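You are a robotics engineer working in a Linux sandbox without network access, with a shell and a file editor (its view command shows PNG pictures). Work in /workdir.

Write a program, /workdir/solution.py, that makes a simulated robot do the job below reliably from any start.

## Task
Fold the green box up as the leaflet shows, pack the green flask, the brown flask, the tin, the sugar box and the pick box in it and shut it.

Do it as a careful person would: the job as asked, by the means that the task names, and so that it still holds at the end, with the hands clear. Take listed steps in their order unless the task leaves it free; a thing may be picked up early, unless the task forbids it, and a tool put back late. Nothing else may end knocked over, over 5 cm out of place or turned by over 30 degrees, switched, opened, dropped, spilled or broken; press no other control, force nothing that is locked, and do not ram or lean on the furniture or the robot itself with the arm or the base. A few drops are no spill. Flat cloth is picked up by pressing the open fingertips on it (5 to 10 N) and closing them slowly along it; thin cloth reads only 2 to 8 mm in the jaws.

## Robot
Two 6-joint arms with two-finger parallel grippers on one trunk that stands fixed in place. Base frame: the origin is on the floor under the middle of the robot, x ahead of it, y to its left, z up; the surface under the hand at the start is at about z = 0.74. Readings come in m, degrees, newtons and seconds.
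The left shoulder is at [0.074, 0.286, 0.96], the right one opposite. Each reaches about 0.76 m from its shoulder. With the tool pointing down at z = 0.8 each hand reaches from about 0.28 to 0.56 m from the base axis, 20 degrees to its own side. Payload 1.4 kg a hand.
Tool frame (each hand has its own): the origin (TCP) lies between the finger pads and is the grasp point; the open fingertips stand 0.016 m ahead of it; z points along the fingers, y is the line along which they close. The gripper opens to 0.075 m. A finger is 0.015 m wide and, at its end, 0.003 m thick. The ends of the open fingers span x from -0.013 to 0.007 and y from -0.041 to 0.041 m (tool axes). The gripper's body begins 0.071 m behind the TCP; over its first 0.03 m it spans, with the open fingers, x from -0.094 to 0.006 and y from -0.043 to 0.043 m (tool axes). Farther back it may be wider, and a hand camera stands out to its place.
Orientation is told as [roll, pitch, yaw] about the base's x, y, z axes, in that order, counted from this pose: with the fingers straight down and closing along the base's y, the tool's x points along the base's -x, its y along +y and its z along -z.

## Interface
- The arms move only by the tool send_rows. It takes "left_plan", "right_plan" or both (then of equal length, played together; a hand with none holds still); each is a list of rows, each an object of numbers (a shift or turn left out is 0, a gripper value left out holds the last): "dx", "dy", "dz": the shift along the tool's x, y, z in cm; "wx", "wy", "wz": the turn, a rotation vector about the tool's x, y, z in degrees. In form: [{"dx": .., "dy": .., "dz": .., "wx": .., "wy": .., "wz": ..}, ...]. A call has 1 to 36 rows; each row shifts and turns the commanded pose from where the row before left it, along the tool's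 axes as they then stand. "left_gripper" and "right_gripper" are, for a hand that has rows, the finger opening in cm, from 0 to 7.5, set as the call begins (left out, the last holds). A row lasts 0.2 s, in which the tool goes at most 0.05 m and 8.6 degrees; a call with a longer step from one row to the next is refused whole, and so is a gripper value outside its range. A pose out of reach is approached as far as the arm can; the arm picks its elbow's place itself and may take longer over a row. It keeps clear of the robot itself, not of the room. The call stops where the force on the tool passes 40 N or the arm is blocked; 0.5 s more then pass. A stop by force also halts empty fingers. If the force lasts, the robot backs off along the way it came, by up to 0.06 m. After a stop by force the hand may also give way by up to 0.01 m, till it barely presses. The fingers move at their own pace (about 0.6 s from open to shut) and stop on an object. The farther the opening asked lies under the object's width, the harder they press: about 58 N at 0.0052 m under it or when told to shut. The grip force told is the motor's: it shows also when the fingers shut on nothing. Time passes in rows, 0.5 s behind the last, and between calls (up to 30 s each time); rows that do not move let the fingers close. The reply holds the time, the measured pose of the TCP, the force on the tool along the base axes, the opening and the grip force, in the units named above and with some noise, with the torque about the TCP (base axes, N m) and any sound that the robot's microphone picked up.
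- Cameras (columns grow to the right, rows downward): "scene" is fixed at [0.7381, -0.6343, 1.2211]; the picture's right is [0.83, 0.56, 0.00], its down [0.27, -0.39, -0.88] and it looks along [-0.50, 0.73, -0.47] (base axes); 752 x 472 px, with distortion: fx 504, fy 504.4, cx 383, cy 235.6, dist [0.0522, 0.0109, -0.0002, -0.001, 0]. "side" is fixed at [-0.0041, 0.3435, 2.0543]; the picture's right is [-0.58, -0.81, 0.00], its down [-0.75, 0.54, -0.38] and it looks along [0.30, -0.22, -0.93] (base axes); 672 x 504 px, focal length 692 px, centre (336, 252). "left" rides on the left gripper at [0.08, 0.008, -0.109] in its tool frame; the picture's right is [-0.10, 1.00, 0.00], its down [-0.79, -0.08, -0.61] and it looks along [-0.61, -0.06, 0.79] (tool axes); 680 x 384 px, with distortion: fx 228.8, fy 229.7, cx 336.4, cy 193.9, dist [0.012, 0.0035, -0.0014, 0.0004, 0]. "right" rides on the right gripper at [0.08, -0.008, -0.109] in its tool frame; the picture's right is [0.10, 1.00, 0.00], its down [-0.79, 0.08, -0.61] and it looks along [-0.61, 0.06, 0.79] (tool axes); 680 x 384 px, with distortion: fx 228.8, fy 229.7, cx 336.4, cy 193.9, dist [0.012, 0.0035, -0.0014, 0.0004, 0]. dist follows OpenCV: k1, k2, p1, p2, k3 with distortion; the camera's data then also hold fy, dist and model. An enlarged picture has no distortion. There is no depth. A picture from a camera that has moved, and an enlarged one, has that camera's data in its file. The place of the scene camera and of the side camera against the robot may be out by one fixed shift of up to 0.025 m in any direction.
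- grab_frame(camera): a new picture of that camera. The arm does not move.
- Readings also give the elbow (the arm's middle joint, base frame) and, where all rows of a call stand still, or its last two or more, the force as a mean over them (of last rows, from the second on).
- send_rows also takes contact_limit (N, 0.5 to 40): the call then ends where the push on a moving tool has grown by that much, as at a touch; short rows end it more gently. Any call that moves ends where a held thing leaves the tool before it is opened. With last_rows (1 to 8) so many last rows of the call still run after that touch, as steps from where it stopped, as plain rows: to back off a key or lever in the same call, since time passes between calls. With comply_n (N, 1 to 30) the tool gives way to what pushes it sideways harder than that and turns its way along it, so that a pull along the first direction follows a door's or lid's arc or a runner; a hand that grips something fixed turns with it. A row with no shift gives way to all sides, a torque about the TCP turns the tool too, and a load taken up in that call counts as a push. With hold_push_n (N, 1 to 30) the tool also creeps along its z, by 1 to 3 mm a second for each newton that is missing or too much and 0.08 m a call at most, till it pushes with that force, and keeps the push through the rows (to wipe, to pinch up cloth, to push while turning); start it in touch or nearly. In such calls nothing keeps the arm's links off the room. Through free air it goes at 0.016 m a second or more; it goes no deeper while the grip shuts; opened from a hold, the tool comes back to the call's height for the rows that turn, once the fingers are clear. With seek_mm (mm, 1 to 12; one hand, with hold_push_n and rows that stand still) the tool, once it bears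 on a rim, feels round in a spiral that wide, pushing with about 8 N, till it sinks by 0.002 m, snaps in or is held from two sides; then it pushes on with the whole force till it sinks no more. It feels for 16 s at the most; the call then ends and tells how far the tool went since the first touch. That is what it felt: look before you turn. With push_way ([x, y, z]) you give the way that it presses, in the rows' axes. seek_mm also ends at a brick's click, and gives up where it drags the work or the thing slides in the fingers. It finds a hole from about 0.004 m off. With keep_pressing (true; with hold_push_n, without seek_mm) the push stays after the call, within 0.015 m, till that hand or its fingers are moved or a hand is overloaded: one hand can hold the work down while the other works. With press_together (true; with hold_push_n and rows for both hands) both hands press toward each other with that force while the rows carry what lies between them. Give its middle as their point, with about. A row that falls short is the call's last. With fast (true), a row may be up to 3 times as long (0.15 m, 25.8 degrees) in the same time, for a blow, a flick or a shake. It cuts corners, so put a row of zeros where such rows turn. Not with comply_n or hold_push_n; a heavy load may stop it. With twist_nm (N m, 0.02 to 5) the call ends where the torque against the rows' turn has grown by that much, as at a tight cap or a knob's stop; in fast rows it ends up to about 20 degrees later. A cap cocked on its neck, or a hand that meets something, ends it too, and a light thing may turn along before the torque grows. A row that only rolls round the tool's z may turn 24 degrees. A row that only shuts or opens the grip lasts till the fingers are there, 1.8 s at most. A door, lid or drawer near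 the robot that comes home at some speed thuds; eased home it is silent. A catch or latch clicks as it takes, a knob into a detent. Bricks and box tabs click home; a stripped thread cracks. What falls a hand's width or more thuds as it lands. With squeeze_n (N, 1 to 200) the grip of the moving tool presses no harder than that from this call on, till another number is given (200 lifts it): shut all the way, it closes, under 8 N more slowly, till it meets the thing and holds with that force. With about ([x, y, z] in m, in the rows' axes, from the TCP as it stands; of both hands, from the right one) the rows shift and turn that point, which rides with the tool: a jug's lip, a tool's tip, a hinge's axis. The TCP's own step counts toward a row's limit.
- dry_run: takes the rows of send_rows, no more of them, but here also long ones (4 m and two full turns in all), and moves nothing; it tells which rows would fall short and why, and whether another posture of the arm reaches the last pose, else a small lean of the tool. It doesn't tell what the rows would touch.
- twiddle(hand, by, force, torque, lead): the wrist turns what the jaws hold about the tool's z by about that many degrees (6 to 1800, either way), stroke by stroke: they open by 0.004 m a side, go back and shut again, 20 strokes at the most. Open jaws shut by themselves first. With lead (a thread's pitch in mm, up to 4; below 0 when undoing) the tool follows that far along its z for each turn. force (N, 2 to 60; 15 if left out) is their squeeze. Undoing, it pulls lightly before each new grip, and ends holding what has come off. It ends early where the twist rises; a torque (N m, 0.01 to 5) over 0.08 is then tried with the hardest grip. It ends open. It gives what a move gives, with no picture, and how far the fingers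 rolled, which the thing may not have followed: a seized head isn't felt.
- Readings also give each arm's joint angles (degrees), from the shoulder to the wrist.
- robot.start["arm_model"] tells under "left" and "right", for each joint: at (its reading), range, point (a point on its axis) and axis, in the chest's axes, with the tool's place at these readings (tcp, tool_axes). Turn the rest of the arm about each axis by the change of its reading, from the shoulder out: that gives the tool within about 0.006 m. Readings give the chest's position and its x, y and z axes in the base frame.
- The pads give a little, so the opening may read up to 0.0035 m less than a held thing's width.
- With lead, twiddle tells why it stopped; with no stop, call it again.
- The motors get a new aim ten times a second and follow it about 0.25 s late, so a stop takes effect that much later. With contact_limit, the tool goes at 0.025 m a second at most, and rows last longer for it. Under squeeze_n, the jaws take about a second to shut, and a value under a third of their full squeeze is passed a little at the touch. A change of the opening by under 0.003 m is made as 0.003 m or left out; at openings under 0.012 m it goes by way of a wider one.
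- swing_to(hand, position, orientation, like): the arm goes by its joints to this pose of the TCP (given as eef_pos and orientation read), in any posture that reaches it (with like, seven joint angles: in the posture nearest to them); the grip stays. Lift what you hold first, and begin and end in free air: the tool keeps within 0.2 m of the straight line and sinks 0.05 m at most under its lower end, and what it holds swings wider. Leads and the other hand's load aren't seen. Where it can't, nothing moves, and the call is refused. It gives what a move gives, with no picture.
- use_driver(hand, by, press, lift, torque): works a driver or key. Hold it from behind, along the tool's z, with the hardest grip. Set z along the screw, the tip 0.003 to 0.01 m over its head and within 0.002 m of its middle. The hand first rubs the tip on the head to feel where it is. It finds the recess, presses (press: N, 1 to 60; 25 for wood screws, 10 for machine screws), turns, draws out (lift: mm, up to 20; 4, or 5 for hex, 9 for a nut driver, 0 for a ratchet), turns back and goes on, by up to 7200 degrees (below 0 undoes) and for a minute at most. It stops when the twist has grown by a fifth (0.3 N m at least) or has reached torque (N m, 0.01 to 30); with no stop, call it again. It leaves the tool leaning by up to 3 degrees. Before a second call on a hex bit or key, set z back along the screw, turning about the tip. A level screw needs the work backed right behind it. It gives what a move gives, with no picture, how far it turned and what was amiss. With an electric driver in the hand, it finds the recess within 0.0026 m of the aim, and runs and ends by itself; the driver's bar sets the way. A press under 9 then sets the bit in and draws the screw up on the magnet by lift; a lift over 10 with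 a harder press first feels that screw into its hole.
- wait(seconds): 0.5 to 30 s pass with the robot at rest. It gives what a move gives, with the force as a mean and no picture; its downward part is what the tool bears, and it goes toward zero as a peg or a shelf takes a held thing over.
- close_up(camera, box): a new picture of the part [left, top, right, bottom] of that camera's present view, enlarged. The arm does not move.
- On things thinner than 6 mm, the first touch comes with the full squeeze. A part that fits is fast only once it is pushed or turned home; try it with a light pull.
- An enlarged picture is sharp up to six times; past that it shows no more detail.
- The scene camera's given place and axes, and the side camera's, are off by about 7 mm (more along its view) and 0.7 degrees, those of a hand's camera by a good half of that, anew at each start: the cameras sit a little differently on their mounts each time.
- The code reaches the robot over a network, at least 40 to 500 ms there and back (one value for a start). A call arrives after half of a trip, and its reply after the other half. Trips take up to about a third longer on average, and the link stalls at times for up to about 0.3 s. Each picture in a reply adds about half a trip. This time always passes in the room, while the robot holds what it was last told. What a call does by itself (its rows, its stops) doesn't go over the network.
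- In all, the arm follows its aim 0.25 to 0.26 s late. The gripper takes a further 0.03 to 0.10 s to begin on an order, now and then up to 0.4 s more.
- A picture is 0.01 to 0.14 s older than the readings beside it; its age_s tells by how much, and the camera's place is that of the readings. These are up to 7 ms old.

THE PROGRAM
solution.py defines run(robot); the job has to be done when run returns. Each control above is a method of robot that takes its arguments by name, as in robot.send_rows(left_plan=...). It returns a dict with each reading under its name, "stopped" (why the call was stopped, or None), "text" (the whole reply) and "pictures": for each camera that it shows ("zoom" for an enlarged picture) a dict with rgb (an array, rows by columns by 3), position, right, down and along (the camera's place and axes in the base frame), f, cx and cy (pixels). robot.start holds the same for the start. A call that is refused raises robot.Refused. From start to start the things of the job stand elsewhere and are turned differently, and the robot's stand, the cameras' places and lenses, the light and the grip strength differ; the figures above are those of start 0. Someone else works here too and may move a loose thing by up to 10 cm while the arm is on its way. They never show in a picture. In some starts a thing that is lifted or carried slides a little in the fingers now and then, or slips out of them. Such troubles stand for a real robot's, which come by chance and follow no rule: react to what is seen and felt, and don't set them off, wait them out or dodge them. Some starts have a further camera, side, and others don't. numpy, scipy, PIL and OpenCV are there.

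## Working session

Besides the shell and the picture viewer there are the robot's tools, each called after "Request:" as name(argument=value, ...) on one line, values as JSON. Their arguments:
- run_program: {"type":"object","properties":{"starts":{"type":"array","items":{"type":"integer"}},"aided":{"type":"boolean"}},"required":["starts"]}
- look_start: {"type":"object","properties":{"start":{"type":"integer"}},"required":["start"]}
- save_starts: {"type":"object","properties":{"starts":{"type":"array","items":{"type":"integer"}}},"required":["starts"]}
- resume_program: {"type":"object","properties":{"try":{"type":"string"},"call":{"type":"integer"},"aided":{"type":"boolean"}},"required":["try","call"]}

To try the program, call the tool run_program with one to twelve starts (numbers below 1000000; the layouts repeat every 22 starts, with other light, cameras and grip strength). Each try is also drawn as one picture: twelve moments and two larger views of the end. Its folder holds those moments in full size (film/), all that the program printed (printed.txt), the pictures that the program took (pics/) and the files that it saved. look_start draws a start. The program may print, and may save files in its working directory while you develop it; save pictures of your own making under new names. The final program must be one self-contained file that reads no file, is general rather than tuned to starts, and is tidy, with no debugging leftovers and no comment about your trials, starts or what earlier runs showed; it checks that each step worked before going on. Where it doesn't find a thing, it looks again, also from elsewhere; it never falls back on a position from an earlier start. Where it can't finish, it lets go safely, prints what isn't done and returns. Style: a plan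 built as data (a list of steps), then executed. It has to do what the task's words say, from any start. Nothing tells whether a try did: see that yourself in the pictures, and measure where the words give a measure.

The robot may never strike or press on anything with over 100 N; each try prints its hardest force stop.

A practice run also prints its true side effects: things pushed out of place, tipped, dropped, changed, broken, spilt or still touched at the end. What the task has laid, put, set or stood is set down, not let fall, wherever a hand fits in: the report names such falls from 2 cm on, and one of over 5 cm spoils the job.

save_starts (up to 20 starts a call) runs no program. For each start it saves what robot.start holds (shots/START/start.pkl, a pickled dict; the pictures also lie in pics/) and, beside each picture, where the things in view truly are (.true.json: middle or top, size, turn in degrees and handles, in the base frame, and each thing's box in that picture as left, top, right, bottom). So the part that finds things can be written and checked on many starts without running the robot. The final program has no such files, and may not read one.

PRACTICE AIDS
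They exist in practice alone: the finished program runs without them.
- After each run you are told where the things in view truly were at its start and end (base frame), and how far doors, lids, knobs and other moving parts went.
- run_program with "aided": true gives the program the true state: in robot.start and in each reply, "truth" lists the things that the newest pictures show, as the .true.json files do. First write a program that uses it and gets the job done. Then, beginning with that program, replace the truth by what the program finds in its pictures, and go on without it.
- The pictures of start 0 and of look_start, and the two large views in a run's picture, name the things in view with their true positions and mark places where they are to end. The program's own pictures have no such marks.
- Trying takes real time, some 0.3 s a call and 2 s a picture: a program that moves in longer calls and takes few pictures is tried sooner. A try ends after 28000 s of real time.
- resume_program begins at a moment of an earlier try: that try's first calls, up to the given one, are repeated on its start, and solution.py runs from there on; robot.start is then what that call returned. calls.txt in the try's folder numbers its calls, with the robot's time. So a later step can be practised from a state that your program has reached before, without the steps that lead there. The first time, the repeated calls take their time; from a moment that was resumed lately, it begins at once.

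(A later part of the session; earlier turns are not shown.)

```bash
cd /workdir; cat src/h_packing.py; cat src/i_plan.py
```

```text
# ---------------------------------------------------------------- packing
# The tray is turned with its lid away from the robot, so that the goods can be carried low.

PACKING = .26, 80         # the tray's y and yaw
SHUTTING = .28, 0
HANDOVER = .045           # the y at which the right hand lays a good down for the left one
# Each good's place in the tray, and how far the hand leans away from the side wall there. The tin lies beside
# the brown flask's neck, where there is room for a finger; v is given for that neck toward the front.
SLOTS = {"green flask": (.066, .004, -9), "brown flask": (.016, .004, 0), "tin": (-.031, .031, 0),
         "sugar box": (-.033, -.032, 0), "pick box": (-.075, 0, 9)}
ROOM = np.array([[-.099, -.08], [.099, .066]])        # what the wings and the flap leave free
INNER_WALLS = np.array([(.105, .0725, 0), (-.105, .0725, 0), (-.105, -.077, 0), (.105, -.077, 0)])
CARRY = {"right": .055, "left": .088}                 # the fingertips' height over the table
HOVER = .06
BESIDE, AHEAD = (.45, -.25), (.4, .2)
LOOKOUTS = [*(("right", BESIDE, tip_pose(attitude(*lean), (x, y, .96))) for x, y, lean in (
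    (.42, -.26, (180, -5)), (.3, -.26, (180, 5)), (.5, -.26, (180, -20)), (.4, -.4, (270,)), (.4, -.12, (270, 0, -10)))),
            ("left", AHEAD, tip_pose(attitude(180, -5), (.42, .15, .98))), ("left", AHEAD, tip_pose(attitude(180, 5), (.3, .2, .98))),
            ("scene", BESIDE, None), ("scene", AHEAD, None)]
# A grasp: the hand's pose in the good's frame as it takes the good and as it lays it, its opening,
# and the room that is left round the fingers.
Grasp = namedtuple("Grasp", "take lay opening gap")


def finger_points(opening):
    """Points on the outside of the fingers' ends, in the tool's frame."""
    return TIP + np.array([(x, s * (opening / 2 + y), -up) for s in (-1, 1) for up in (0, .011, .025, .04)
                           for x in (.006, -up / 2, -.007 - up) for y in (0, .003 + up / 3)])


class Packer(Folder):
    """Packs the goods: the right hand lays each down between the arms, and the left one takes it on from there."""

    def __init__(self, robot):
        super().__init__(robot)
        self.lying, self.missed, self.gripped = {}, [], 0

    def handover(self):
        return planar(max(.36, self.room[0] + .06), HANDOVER, TABLE, 180)

    def spot(self, camera, near, span, *wanted):
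        """The poses of the goods that a new picture shows within span of a place."""
        found = {name: X for name, (X, _) in find_goods(self.sight(camera), near, span, self.B, wanted).items()}
        self.lying.update(found)
        return found

    def glimpses(self, name):
        """Where a good seems to lie: where it was last seen, then as seen from one place after another."""
        if name in self.lying:
            yield self.lying.pop(name)
        for camera, near, lookout in LOOKOUTS:
            if lookout is not None:
                self.park("left" if camera == "right" else "right")
                self.travel(camera, self.eased(camera, lookout), 0)
            if name in self.spot(camera, near, .28, name):
                yield self.lying.pop(name)

    def gap(self, P, X, others):
        """How far the points P keep from the other goods, and from the tray's walls on the side on which X lies."""
        Q = apply(inv(self.B), P)
        beyond = outside(INNER_WALLS, Q[Q[:, 2] < HEM[2]])
        gaps = [-beyond if outside(INNER_WALLS, apply(inv(self.B), X[:3, 3])) < 0 else beyond - .01]
        for name, Y in others.items():
            Q = apply(inv(Y), P)
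            gaps.append(outside(GOODS[name].outline, Q[Q[:, 2] < GOODS[name].height]))
        return min(np.concatenate(gaps), default=1)

    @staticmethod
    def stacked(name, X, others):
        """X, raised as far as the good lies on others."""
        P = apply(X, np.vstack([GOODS[name].outline * share for share in (0, .4, .7)]))
        above = np.any([outside(GOODS[other].outline, apply(inv(Y), P)) < -.002 for other, Y in others.items()], 0)
        return shifted(X, min(.018, .045 * np.mean(above)) * UP)

    def grasp_for(self, h, name, X, to, others, shunned):
        """The grasp with room for the fingers that the arm reaches best both at X and with its camera along the x of to."""
        good, options = GOODS[name], []
        spins = range(0, 360, 30 if good.round else 90 if good.length < .06 and h == "right" else 180)
        for roll in (0, 4, -4, 8, -8, 12, -12):
            for spin, tilt in itertools.product(spins, range(-36, 21, 4)):
                R, width = attitude(spin) @ rot((0, 1, 0), tilt), good.across(spin)
                take = tip_pose(R @ rot((1, 0, 0), roll), (good.hold, 0, .007 + .0002 * abs(roll)))
                lay = planar(0, 0, 0, -spin) @ tip_pose(R, (good.hold, 0, .007))
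                reached = [self.arm[h].joints_for(shifted(T, .025 * UP)) for T in (X @ take, to @ lay)]
                margin = min(min(m, q[2] - 30) for q, m in reached)
                for spare in (.024, .016, .01):
                    gap = self.gap(apply(X @ take, finger_points(width + spare)), X, others)
                    if gap > .002:
                        break
                cost = (abs(tilt + 8) + 4 * abs(roll) + 2000 * (width - good.width) + 10 * max(0, 6 - margin) - .1 * margin
                        + 500 * (.024 - spare) + 4000 * max(0, .002 - gap) + .03 * apart(self.goal(h), X @ take)[1]
                        + 25 * sum(apart(T, X @ take)[1] < 15 for T in shunned))
                options.append((cost, Grasp(take, lay, width + spare, gap)))
            if min(cost for cost, _ in options) < 4 * abs(roll) + 16:
                break
        return min(options, key=lambda option: option[0])[1]

    def shove(self, h, name, X, grasp, others, anyhow):
        """Draws a good into the open with the shut fingertips pressed on its top; tells its new pose, or None."""
        good = GOODS[name]
        rim = apply(X, np.vstack([good.outline, (good.outline + np.roll(good.outline, 1, 0)) / 2])) * [1, 1, 0] + FLOOR * UP

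        def room(shift):
            return min(.03, self.gap(rim + shift, X, others))

        shifts = [far * rot(UP, angle)[:, 0] for far in (.012, .024, .04) for angle in range(0, 360, 30)]
        shift = max(shifts, key=lambda d: room(d) + .5 * room(d / 2) + .02 * d @ unit((self.handover() - X)[:3, 3]))
        if room(shift) < room(0) + .004 and not anyhow:
            return None
        T = tip_pose(rot(np.cross(UP, shift), 8) @ (X @ grasp.take)[:3, :3], apply(X, (good.hold, 0, good.height)))
        T, push = self.eased(h, T), -5 * UP + 2 * unit(shift)
        self.go({h: [Way(shifted(T, .05 * UP), rest=2)]}, {h: 0}, squeeze_n=200)
        self.go({h: [Way(T, speed=.04), Way(force=-5 * UP, rest=1), Way(shifted(T, shift), push, .03, rest=1), Way(),
                     Way(shifted(T, shift + .05 * UP))]})
        return shifted(X, shift)

    def hover(self, h, name, X, to):
        """Brings the open hand over the good that seems to lie at X; tells its pose and the grasp, or None if it is not there."""
        shunned = self.missed
        grasp, stuck = self.grasp_for(h, name, X, to, {}, shunned), len(shunned) % 3 == 2
        for _ in range(6):
            T = X @ grasp.take
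            self.missed = shunned + [T]
            low = X[0, 3] < self.B[0, 3] + .05 or X[1, 3] < 0
            self.travel(h, self.eased(h, shifted(T, HOVER * UP)), grasp.opening, CARRY[h] if low else None)
            others = self.spot(h, X[:2, 3], .12, name)
            if name not in others:
                self.missed = shunned
                return None
            others = {**{other: self.B @ Y for other, Y in self.packed.items()}, **others}
            X = self.stacked(name, others.pop(name), others)
            grasp = self.grasp_for(h, name, X, to, others, shunned)
            moved = self.shove(h, name, X, grasp, others, stuck) if stuck or grasp.gap < -.003 else None
            if moved is not None:
                X, stuck = moved, False
            elif apart(X @ grasp.take, T)[0] < .025 and apart(X @ grasp.take, T)[1] < 20:
                break
        return X, grasp

    def take_up(self, h, name, X, grasp):
        good, T = GOODS[name], X @ grasp.take
        self.go({h: [Way(self.eased(h, shifted(T, HOVER * UP)), speed=.05), Way(shifted(T, .025 * UP), speed=.05)]}, {h: grasp.opening})
        self.settle(h)
        self.go({h: [Way(T, speed=.04)]})
        if (self.now(h) - self.goal(h))[2, 3] > .008:
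            raise Trouble(f"the fingers do not get round the {name}")
        self.go({h: [Way(rest=6)]}, {h: 0}, squeeze_n=good.squeeze)
        if not good.height - .006 < self.width(h) < grasp.opening - .003:
            raise Trouble(f"the {name} is not between the fingers")
        self.carried, self.gripped, self.missed = (h, name, inv(grasp.take)), self.width(h), []

    def holds(self):
        """Whether the carried good is still between the fingers."""
        return self.width(self.carried[0]) > self.gripped - .009

    def carry(self, T):
        h = self.carried[0]
        self.travel(h, shifted(T, UP * (TABLE + CARRY[h] - apply(T, TIP)[2])), height=CARRY[h])

    def lay(self, T):
        """Sets the carried good down from above, with the hand at T."""
        h, name, _ = self.carried
        self.go({h: [Way(shifted(T, .028 * UP), speed=.06)]})
        self.settle(h)
        self.go({h: [Way(T, speed=.03), Way(force=-1.5 * UP, rest=1)]})
        if not self.holds():
            raise Trouble(f"the {name} has slipped from the fingers")
        self.let_go()
        self.go({h: [Way(rest=2), Way(shifted(T, .03 * UP), speed=.04), Way(shifted(T, .07 * UP))]},
                {h: self.width(h) + .007}, squeeze_n=200)

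    def let_go(self):
        """Notes that the carried good now lies about under the hand."""
        (h, name, X), self.carried = self.carried, None
        X = self.now(h) @ X
        self.lying[name] = planar(X[0, 3], X[1, 3], TABLE, yaw_of(X))

    def hand_over(self):
        """Lays the carried good down between the arms."""
        G = inv(self.carried[2])
        T = self.handover() @ planar(0, 0, 0, -np.degrees(np.arctan2(G[1, 0], G[0, 0]))) @ G
        self.carry(T)
        self.lay(T)

    def slot(self, name):
        """A good's place in the tray, its x toward the front wall."""
        u, v, lean = SLOTS[name]
        neck = np.sign(self.packed["brown flask"][1, 0]) if "brown flask" in self.packed else 1
        return self.B @ pose(rot((0, 1, 0), lean) @ rot(UP, 90), (u, v * neck - .003, THICK / 2 + abs(lean) * .0003))

    def astray(self, *names):
        """Looks into the tray, from two sides if need be; tells the goods that it does not see lie clear of the walls."""
        for view in ("walls", "whole"):
            self.survey(view)
            for name, X in self.spot("left", self.B[:2, 3], .1, *names).items():
                outline = apply(inv(self.B) @ X, GOODS[name].outline)[:, :2]
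                if name in names and (ROOM[0] < outline).all() and (outline < ROOM[1]).all():
                    self.packed[name], names = inv(self.B) @ X, [other for other in names if other != name]
            if not names:
                break
        return names

    def pack(self, name):
        self.packed.pop(name, None)
        self.station("middle", *PACKING)
        for X in self.glimpses(name):
            if X[1, 3] < HANDOVER - .04:
                if self.goal("left")[1, 3] < .2:
                    self.park("left")
                found = self.hover("right", name, X, self.handover())
                if found is None:
                    continue
                self.take_up("right", name, *found)
                self.hand_over()
                X = self.lying[name]
            self.park("right")
            found = self.hover("left", name, X, self.slot(name))
            if found is not None:
                self.take_up("left", name, *found)
                self.carry(self.slot(name) @ found[1].lay)
                if not self.look("left", search=True):
                    raise Trouble("the box is not where it was")
                self.carry(self.slot(name) @ found[1].lay)
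                self.lay(self.slot(name) @ found[1].lay)
                if self.astray(name):
                    raise Trouble(f"the {name} does not lie well in the box")
                return
        raise Trouble(f"the {name} is not to be seen")

    def check_goods(self):
        """Turns the tray back for shutting and sees that all goods lie well in it."""
        self.station("middle", *SHUTTING)
        for name in self.astray(*GOODS):
            self.pack(name)
            raise Trouble(f"the {name} had to be packed anew")

    def on_lid(self, angle, press=0, radius=.09, speed=.08, rest=0):
        """The right hand's way to where it holds the lid at an angle, with the back wall upright."""
        return Way(self.behind_lid(min(90, 88 + angle / 45), angle, radius), -press * UP, speed, rest=rest)

    def lid_held(self):
        """The lid's angle, as the right hand's fingertips on it tell it."""
        _, v, z = apply(inv(self.B) @ self.now("right"), TIP) - PANELS["back"].at - .053 * UP
        return np.degrees(np.arctan2(v, z)) + 1

    def tuck_flap(self):
        """Pushes the lid over with the right hand; the left one backs the box, then bends the flap in and leads it down."""
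        def guide(v, z):
            return Way(tip_pose(attitude(180, 0, 30), (0, v, z)), speed=.06)

        def on_flap(lid, flap, gap=0, push=0, rest=0):
            F = frames(np.eye(4), {"back": 90, "lid": lid, "flap": flap})["flap"]
            tip = apply(F, PANELS["flap"].at - (0, .034, .0045 + gap))
            return guide(*tip[1:])._replace(force=F[:3, 2] * push, rest=rest)

        back, lid = self.angles["back"], self.angles["lid"]
        radius = .133 if lid < 25 else .05
        self.approach("left", guide(.103, .065).pose, 0)
        self.work("left", guide(.098, .03), guide(.087, .025))
        self.travel("right", self.B @ self.behind_lid(back, lid, radius, .025), 0)
        self.angles.update(back=50, lid=45)
        self.work("right", *(Way(self.behind_lid(a, lid, radius), speed=.08) for a in np.linspace(back, 88, 4)),
                  *(self.on_lid(a, 0, r) for a, r in np.linspace((lid, radius), (max(lid, 52), .09), 5)[1:]))
        self.go({"left": self.placed([guide(.11, .035), guide(.112, .11)]),
                 "right": self.placed([self.on_lid(63, 3, speed=.05)])})
        lid = (63 + self.lid_held()) / 2
        self.work("left", on_flap(lid, 60, .015), *(on_flap(lid, a, push=p) for a, p in np.linspace((65, 0), (104, 3), 4)))
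        for push in (4, 5.5, 7, 9):
            way = on_flap(lid, 110, push=push, rest=2)
            self.go({"left": self.placed([way]), "right": self.placed([self.on_lid(63, 2.5 + .3 * push)])})
            if (inv(self.B) @ self.now("left") - way.pose)[1, 3] < .002:
                break
        angles = np.linspace((lid, 110, 63), (77, 106, 77), 9)[1:]
        self.go({"left": self.placed([on_flap(a, b, push=push) for a, b, _ in angles]),
                 "right": self.placed([self.on_lid(a, 4) for *_, a in angles])})
        for press in (5, 8, 11):
            self.work("right", self.on_lid(81, press, speed=.03, rest=2))
            if self.lid_held() > 79:
                break
        self.go({"left": self.placed([guide(.088, .066), guide(.11, .12)]), "right": self.placed([self.on_lid(81, 5)])})

    def shut_lid(self):
        """Tucks the flap in and presses the lid down: lightly at first, since a flap that has stayed outside would bend."""
        self.station("middle", *SHUTTING)
        tucked = self.angles["lid"] > 70
        if tucked:
            self.park("left")
            self.travel("right", self.B @ self.behind_lid(self.angles["back"], self.angles["lid"], .09, .02), 0)
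            self.work("right", Way(self.behind_lid(self.angles["back"], 88, .09), -8 * UP, .04))
        else:
            self.tuck_flap()
        self.work("right", self.on_lid(90, 14 if tucked else 5, speed=.03, rest=3))
        self.dwell(6)
        self.work("right", Way(), Way(self.behind_lid(90, 90, .09, .06)))
        self.angles.update(back=89, lid=91, flap=88)
        self.park("right")
        self.dwell(5)
        self.survey("whole", "back", "lid")
        if self.angles["back"] + self.angles["lid"] < 176:
            raise Trouble("the lid is not down")

# ---------------------------------------------------------------- the plan

# A step names its action, the view in which it is checked, the least angles that its folds must show there,
# and how often it may be begun.
Step = namedtuple("Step", "what action arguments view least tries", defaults=((), "whole", {}, 6))
EARS = ("far front ear", "near front ear", "near back ear", "far back ear")
PLAN = [
    Step("find the blank and calibrate the arms", Packer.set_up),
    *(Step(f"fold the {side} side up", Packer.fold, (side,), "walls", {side: 74}) for side in ("far", "near")),
    Step("lift the edge of the inner wall", Packer.lift_edge, ("top",), "whole", {"top": LIFTED}),
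    *(Step(f"turn the {ear} in", Packer.fold_ear, (ear,), "walls", {ear: 74}) for ear in EARS),
    Step("crease the top of the front wall", Packer.crease_top, (), "whole", {"top": 38}),
    Step("bend the inner wall over", Packer.fold, ("top",), "whole", {"top": 55}),
    Step("roll the front wall in and lock it", Packer.lock_front, (), "whole", {"front": 80}),
    *(Step(f"press the {ear} square", Packer.square_ear, (ear,), "walls", {ear: 78}) for ear in EARS[2:]),
    *(Step(f"fold the {wing} in", Packer.fold, (wing,), "wings", {wing: 76}) for wing in ("far wing", "near wing")),
    Step("fold the flap in", Packer.fold, ("flap",), "flap", {"flap": 55}),
    Step("fold the back wall up", Packer.fold_back, (), "whole", {"back": 15}),
    Step("raise the lid", Packer.raise_lid, (), "whole", {"back": 33, "lid": -9}),
    *(Step(f"pack the {name}", Packer.pack, (name,), "walls", tries=9) for name in GOODS),
    Step("see that all the goods lie in the box", Packer.check_goods, (), "walls"),
    Step("shut the lid", Packer.shut_lid, (), "whole", {"back": 82, "lid": 84})]


class Job(Packer):
    """Carries out steps, beginning each anew when it goes wrong."""

    def back_off(self):
        """Lays down what is carried, lets go and takes the hands away, upward first."""
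        self.braced = {}
        try:
            if self.carried and self.holds():
                self.hand_over()
        except (Trouble, self.robot.Refused) as trouble:
            print(f"Laying down: {trouble}")
        if self.carried:
            self.let_go()
        for h in HANDS:
            try:
                clear = self.eased(h, shifted(self.goal(h), .05 * UP * (self.goal(h)[2, 3] < TABLE + .15)))
                self.go({h: [Way(rest=2), Way(clear, speed=.06)]}, {h: self.width(h) + .02}, squeeze_n=200)
                self.park(h)
                self.anchor(h)
            except (Trouble, self.robot.Refused) as trouble:
                print(f"Backing off: {trouble}")

    def carry_out(self, step):
        for attempt in range(step.tries):
            try:
                if attempt:
                    self.back_off()
                    if step is not PLAN[0]:
                        self.survey(step.view, *step.least)
                step.action(self, *step.arguments)
                if all(self.angles[name] >= least for name, least in step.least.items()):
                    return True
                raise Trouble("the fold does not stay")
            except (Trouble, self.robot.Refused) as trouble:
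                print(f"Trying to {step.what}: {trouble}")
                self.body += .012 * ("body" in str(trouble))
        return False


def run(robot):
    job = Job(robot)
    for i, step in enumerate(PLAN):
        if not job.carry_out(step):
            print("Not done: " + "; ".join(step.what for step in PLAN[i:]))
            break
    job.back_off()
```

```bash
cd /workdir; wc src/*; cat src/b_box.py; cat dev/mk.sh; cat dev/rig.py
```

```text
  246  1348  8822 src/a_geometry.py
  132   868  6217 src/b_box.py
  239  1775 13011 src/c_seeing.py
  146  1056  7591 src/d_goods.py
  154   965  7768 src/e_hands.py
  224  1363 11440 src/f_bench.py
  335  2158 18510 src/g_folding.py
  301  2072 16486 src/h_packing.py
   70   404  3579 src/i_plan.py
 1847 12009 93424 total
# ---------------------------------------------------------------- the box
# Its frame lies in the middle of the base: u runs away from the robot, v toward the front wall.

THICK = .0028
SET = .58         # the share of a bend that stays
Panel = namedtuple("Panel", "parent at axis outline")


def make_panels():
    """The blank's panels, from their measures in mm: each with its crease and its outline."""
    def both(half):
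        return half + [(-u, v) for u, v in half[::-1]]

    table = {
        "base": (None, (0, 0), (0, 0), both([(106.4, -81.6), (106.4, 81.8)])),
        "front": ("base", (0, 81.8), (1, 0), both([(107.8, 81.8), (107.8, 135)])),
        "top": ("front", (0, 135), (1, 0), both([(103.6, 135), (103.6, 142)])),
        "inner": ("top", (0, 142), (1, 0),
                  both([(103.3, 142), (100.3, 192.2), (77, 192.2), (74.5, 195.5), (44, 195.5), (41.5, 192.2)])),
        "back": ("base", (0, -81.6), (-1, 0), both([(106.4, -134.6), (106.4, -81.6)])),
        "lid": ("back", (0, -134.6), (-1, 0), both([(102.4, -287.5), (102.4, -134.6)])),
        "flap": ("lid", (0, -287.5), (-1, 0), both([(85.3, -331.5), (98, -287.5)]))}
    wall = [(106.4, -78.3), (159.5, -78.3), (159.5, 78.3), (106.4, 78.3)]
    ear = [(110, 78.3), (157.5, 78.3), (157.5, 118), (147.5, 138), (110, 138)]
    wing = [(101.9, -280.7), (146.8, -262), (146.8, -189.5), (137.5, -171), (129, -158), (120, -148.8),
            (110.5, -142.8), (101.9, -140.8)]
    for side, s in (("far", 1), ("near", -1)):
        def mirrored(points, t=1):
            return [(s * u, t * v) for u, v in points][::s * t]
        table[side] = ("base", (s * 106.4, 0), (0, -s), mirrored(wall))
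        table[side + " front ear"] = (side, (s * 133, 78.3), (1, 0), mirrored(ear))
        table[side + " back ear"] = (side, (s * 133, -78.3), (-1, 0), mirrored(ear, -1))
        table[side + " wing"] = ("lid", (s * 101.9, -211), (0, -s), mirrored(wing))
    return {name: Panel(parent, np.array([*at, 0]) / 1000, np.array([*axis, 0.]),
                        np.array([(u, v, 0) for u, v in outline]) / 1000)
            for name, (parent, at, axis, outline) in table.items()}


PANELS = make_panels()
NAMES = list(PANELS)
FLAT = dict.fromkeys(NAMES[1:], 0.)


def frames(B, angles):
    """The pose of each panel of a box that stands at B."""
    F = {"base": B}
    for name in NAMES[1:]:
        panel = PANELS[name]
        F[name] = F[panel.parent] @ hinged(panel.axis, angles.get(name, 0), panel.at)
    return F


def hangs_on(name, other):
    return name is not None and (name == other or hangs_on(PANELS[name].parent, other))


def inside(outline, P):
    a, b = outline[:, None], np.roll(outline, -1, 0)[:, None]
    x, y = P[None, :, 0], P[None, :, 1]
    at = (b[..., 0] - a[..., 0]) * (y - a[..., 1]) / (b[..., 1] - a[..., 1] + 1e-12) + a[..., 0]
    return (((a[..., 1] > y) != (b[..., 1] > y)) & (x < at)).sum(0) % 2 == 1


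def outside(outline, P):
    """How far each of the points P lies outside a convex, counter-clockwise outline; below 0 inside it."""
    out = np.array([unit(np.cross(b - a, UP)) for a, b in zip(outline, np.roll(outline, -1, 0))])
    return (P @ out.T - (outline * out).sum(1)).max(-1)


def first_hit(F, eye, P):
    """Where the rays from eye through the points P first meet a panel, as a share of the way to P."""
    first = np.full(len(P), np.inf)
    for name, panel in PANELS.items():
        I = inv(F[name])
        e = apply(I, eye)
        d = apply(I, P) - e
        t = -e[2] / np.where(np.abs(d[:, 2]) < 1e-9, 1e-9, d[:, 2])
        first = np.where((t > 0) & (t < first) & inside(panel.outline, e + d * t[:, None]), t, first)
    return first


class Marks:
    """Points along the panels' outlines and on their faces, to compare with a picture."""

    def __init__(self):
        edge, face = [], []
        for i, (name, panel) in enumerate(PANELS.items()):
            joined = [p.outline for n, p in PANELS.items() if n == panel.parent or p.parent == name]
            for a, b in zip(panel.outline, np.roll(panel.outline, -1, 0)):
                count, along = round(np.linalg.norm(b - a) / .006), unit(b - a)
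                out = np.cross(along, UP)
                for s in (np.arange(count) + .5) / count if count > 1 else ():
                    p = a + (b - a) * s
                    edge.append((i, *p, *along, *out, not any(inside(o, p[None] + out * .005)[0] for o in joined)))
            low, high = panel.outline.min(0), panel.outline.max(0)
            grid = np.array([(u, v, 0) for u in np.arange(low[0] + .007, high[0] - .004, .013)
                             for v in np.arange(low[1] + .007, high[1] - .004, .013)]).reshape(-1, 3)
            face += [(i, *p) for p in grid[inside(panel.outline, grid)]]
        edge, face = np.array(edge), np.array(face)
        self.panel, self.cut = edge[:, 0].astype(int), edge[:, 10] > 0
        self.front_ear, self.back_ear = (np.array([ear in name for name in NAMES])[self.panel] for ear in ("front ear", "back ear"))
        self.point, self.along, self.out = edge[:, 1:4], edge[:, 4:7], edge[:, 7:10]
        self.face_panel, self.face = face[:, 0].astype(int), face[:, 1:]
        self.hangs = np.array([[hangs_on(name, other) for other in NAMES] for name in NAMES])

    def faces(self, F):
        T = np.array([F[name] for name in NAMES])[self.face_panel]
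        return np.einsum("nij,nj->ni", T[:, :3, :3], self.face) + T[:, :3, 3]


MARKS = Marks()


class Crease:
    """A panel's crease as it lies in the room, at a place along it."""

    def __init__(self, F, name, along):
        panel = PANELS[name]
        parent, flat = F[panel.parent], np.cross(UP, panel.axis)
        self.length = ((panel.outline - panel.at) @ flat).max()
        self.at = apply(parent, np.where(panel.axis != 0, along, panel.at))
        self.flat, self.up, self.axis = (parent[:3, :3] @ d for d in (flat, UP, panel.axis))

    def out(self, angle):
        """The direction from the crease along the panel, folded by that angle."""
        return rot(self.axis, angle) @ self.flat

    def inward(self, angle):
        """The direction in which the panel folds on."""
        return rot(self.axis, angle) @ self.up


#!/bin/bash
# mk.sh final | mk.sh [LAST] [RUNPREFIX FIRST] [extra.py]
cd /workdir; cat src/*.py > solution.py
[ "$1" = final ] && exit
cat dev/rig.py >> solution.py
if [ -n "$2" ]; then echo "RESUME, FIRST, LAST = '$2*/ck_$3.pkl', 0, ${1:-None}" >> solution.py; grep " CK $3\$" runs/$2*/trace.txt | sed 's#runs/##; s#/trace.txt##; s# mark CK.*##' | tr '\n' ' '; else echo "RESUME, FIRST, LAST = None, 0, ${1:-None}" >> solution.py; fi
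[ -n "$4" ] && cat $4 >> solution.py
python -m py_compile solution.py


# ======== dev rig
import pickle, sys, time, traceback, os
def true_name(n): return n[10:].replace("left", "far").replace("right", "near").replace("lid wing", "wing").replace("lid flap", "flap").replace(" side", "").replace("wall top", "top").replace(" wall", "")
def short(n): return "".join(w[0] for w in n.split()).upper() if " " in n else n
class Proxy:
    def __init__(s, robot): s.r, s.n, s.start, s.Refused, s.truth = robot, 0, robot.start, robot.Refused, robot.start.get("truth", [])
    def __getattr__(s, name):
        def call(**a):
            s.n += 1; r = getattr(s.r, name)(**a); s.truth = r.get("truth", []); return r
        return call
DROPS = {}
_find = find_goods
def find_goods(sight, *a): sight.found = _find(sight, *a); return sight.found
class Rig(Job):
    off = None
    def __init__(s, robot):
        super().__init__(Proxy(robot)); s.told = {}; s.shots = []; s.out = open("trace.txt", "w"); s.tB = None; s.tA = {}; s.tG = {}
    def say(s, *a):
        st = [f for f in traceback.extract_stack() if f.name not in ("say", "send", "take", "go", "work", "travel", "call", "look", "sight", "dwell", "<genexpr>", "<lambda>", "note")]
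        print(s.robot.n, st[-1].name, *a, file=s.out, flush=True)
    def truth(s):
        for t in s.robot.truth:
            if t["name"] == "green box": s.tB = planar(*t["centre"][:2], FLOOR, t["yaw"] + 180); s.tilt = t["tilt"]
            elif "now" in t and t["name"].startswith("green box"): s.tA[true_name(t["name"])] = t["now"]
            elif t["name"] in GOODS: s.tG[t["name"]] = t
        new = {k: round(v) for k, v in s.tA.items() if abs(v - s.told.get(k, 0)) > 1.6}; s.told.update(new); box = ""
        if s.off is not None and s.tB is not None:
            D = inv(s.B) @ s.off @ s.tB; box = "box %.0f %.0f %.0f%s" % (*D[:2, 3] * 1000, yaw_of(D), " t%d" % s.tilt if s.tilt > 1 else "")
        return box + " " + " ".join("%s=%d" % (short(k), v) for k, v in new.items())
    def send(s, poses, options): s.moved = list(poses); return super().send(poses, options)
    def take(s, reply):
        super().take(reply); h = s.moved[0]; I = inv(s.B) if s.B is not None else np.eye(4); at = s.load[h][3:]; p = apply(I @ s.now(h), at); r = lambda v: " ".join("%.0f" % x for x in v)
        s.say(h[0].upper(), r(p * 1000), "e", r((p - apply(I @ s.goal(h), at)) * 1000), "F", r(I[:3, :3] @ s.felt(h)) if not reply["stopped"] else "-", "w%.0f/%.0f" % (s.width(h) * 1000, reply[h + "_gripper_force"]), s.truth(), reply.get("heard") or "", reply["stopped"] or "")
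    def spot(s, camera, near, span, *wanted):
        F = super().spot(camera, near, span, *wanted); s.shots[-1].update(near=near, span=span, wanted=wanted); out = []
        for name, X in F.items():
            t = s.tG.get(name); e = "@%.0f,%.0f" % tuple(X[:2, 3] * 1000); g = GOODS[name]; turn = 360 if g.flask else 1 if g.round else 180
            if t and s.off is not None: D = inv(X) @ s.off @ planar(*t["centre"], t["yaw"]); e = "(%.0f %.0f z%.0f y%.0f)" % (*D[:2, 3] * 1000, (D[2, 3] - g.height / 2) * 1000, (yaw_of(D) + turn / 2) % turn - turn / 2)
            out.append("%s%.0f%s" % (name[0], s.last_sight.found[name][1] * 100, e))
        s.say("SPOT", camera, *out); return F
    def take_up(s, h, name, X, grasp):
        s.say("GRASP", h, name, np.round(apply(inv(s.B), X[:3, 3]) * 1000), "yaw %.0f" % yaw_of(inv(s.B) @ X), "open %.0f gap %.0f" % (grasp.opening * 1000, grasp.gap * 1000), np.round((inv(s.B) @ X @ grasp.take)[:3, 2], 2)); super().take_up(h, name, X, grasp)
    def lay(s, T):
        h, name, X = s.carried
        if h == "left" and DROPS.get(name):
            u, v, yaw = DROPS[name].pop(0); s.carry(s.B @ planar(u, v, 0, 90 + yaw) @ inv(s.slot(name)) @ T); s.let_go(); s.go({h: [Way(rest=4)]}, {h: .07}, squeeze_n=200); raise Trouble("test drop")
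        super().lay(T)
    def sight(s, camera, goods_hide=False):
        si = super().sight(camera, goods_hide); s.truth_text = s.truth(); s.last_sight = si
        s.shots.append(dict(n=s.robot.n, camera=camera, picture={k: v for k, v in si.picture.items() if k != "rgb"}, C=si.C, hands=[(s.now(h), s.width(h)) for h in HANDS], packed=dict(s.packed), carried=s.carried, B=s.B, angles=dict(s.angles), tB=None if s.off is None or s.tB is None else s.off @ s.tB, tA=dict(s.tA), tG=dict(s.tG), off=s.off, by=[f.name for f in traceback.extract_stack()[-5:-1]]))
        fit = si.fit; si.fits = []
        def logged(*a, **k): si.fits.append(fit(*a, **k)); return si.fits[-1]
        si.fit = logged; return si
    def look(s, h, changed=(), search=False):
        ok = super().look(h, changed, search); fits = s.last_sight.fits; f = next((f for f in fits if f.place is s.B), max(fits, key=lambda f: f.merit)); s.shots[-1].update(changed=changed, search=search)
        s.say("LOOK" if ok else "BADLOOK", "n%d s%.2f c%.2f k%d" % (f.count, f.share, f.cover, len(fits)), *["%s:%.0f~%.1f/%.0f" % (short(n), f.angles[n], f.doubt[n], s.tA.get(n, -99)) for n in changed], "B %.0f %.0f %.0f" % (*s.B[:2, 3] * 1000, yaw_of(s.B)), s.truth(), s.truth_text.split(" ", 4)[-1] if s.off is not None else "")
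        return ok
    def learn(s, h, T):
        n = len(s.arm[h].seen); super().learn(h, T); A = s.arm[h]
        s.say("LEARN", h, "fail" if len(A.seen) == n else "%.1fmm %.1fdeg" % tuple(np.multiply(apart(s.last_sight.C, A.seen[-1][2]), (1000, 1))))
    def mark(s, name):
        d = {k: v for k, v in s.__dict__.items() if k not in ("robot", "reply", "shots", "out", "last_sight")}; d["arm"] = {h: a.__dict__ for h, a in s.arm.items()}; d["calls"] = s.robot.n; d["reply"] = {k: v for k, v in s.reply.items() if k != "pictures"}
        pickle.dump(d, open("ck_%s.pkl" % name, "wb")); s.say("CK", name)
    def restore(s, path):
        d = pickle.load(open(path, "rb"))
        for h, a in d.pop("arm").items(): s.arm[h].__dict__.update(a)
        s.robot.n = d.pop("calls"); s.__dict__.update(d); s.robot.start = {**s.robot.start, "pictures": dict.fromkeys(("scene", "left", "right"))}
def run(robot):
    global RESUME, FIRST, DROPS
    if robot.start["time_s"] < 1 and RESUME: RESUME, FIRST, DROPS = None, 0, {}
    g = Rig(robot); t0 = time.time(); notes = []
    try:
        if RESUME:
            import glob
            def off(p): r = pickle.load(open(p, "rb"))["reply"]; return abs(r["time_s"] - robot.start["time_s"]) * .001 + sum(np.abs(np.subtract(r[k], robot.start[k])).sum() for k in ("left_eef_pos", "right_eef_pos"))
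            p = min(glob.glob("/workdir/runs/" + RESUME), key=off); FIRST = int(p.split("ck_")[-1][:-4]); print("from", p[14:], "%.4f" % off(p)); g.restore(p)
        for i, step in list(enumerate(PLAN))[FIRST:LAST]:
            g.say("STEP", i, step.what); ok = g.carry_out(step._replace(tries=step.tries - 1))
            if i == 0 and g.tB is not None: g.off = g.B @ inv(g.tB); g.say("ARMS", *[np.round(a.x[:9], 1) for a in g.arm.values()], np.round(g.room, 3))
            notes += ["%s=%.0f" % (short(n), g.tA.get(n, -99)) for n in step.least]
            if not ok: print("GAVE UP at", i); break
            g.mark(i + 1)
        if LAST is None or LAST >= len(PLAN): g.back_off()
    except Exception as e: print("CRASH", repr(e), [(t.name, t.lineno) for t in traceback.extract_tb(e.__traceback__)][-4:])
    print(*notes, "calls", g.robot.n, "sim %.0f real %.0f" % (g.reply["time_s"], time.time() - t0)); pickle.dump(g.shots, open("shots.pkl", "wb"))
```

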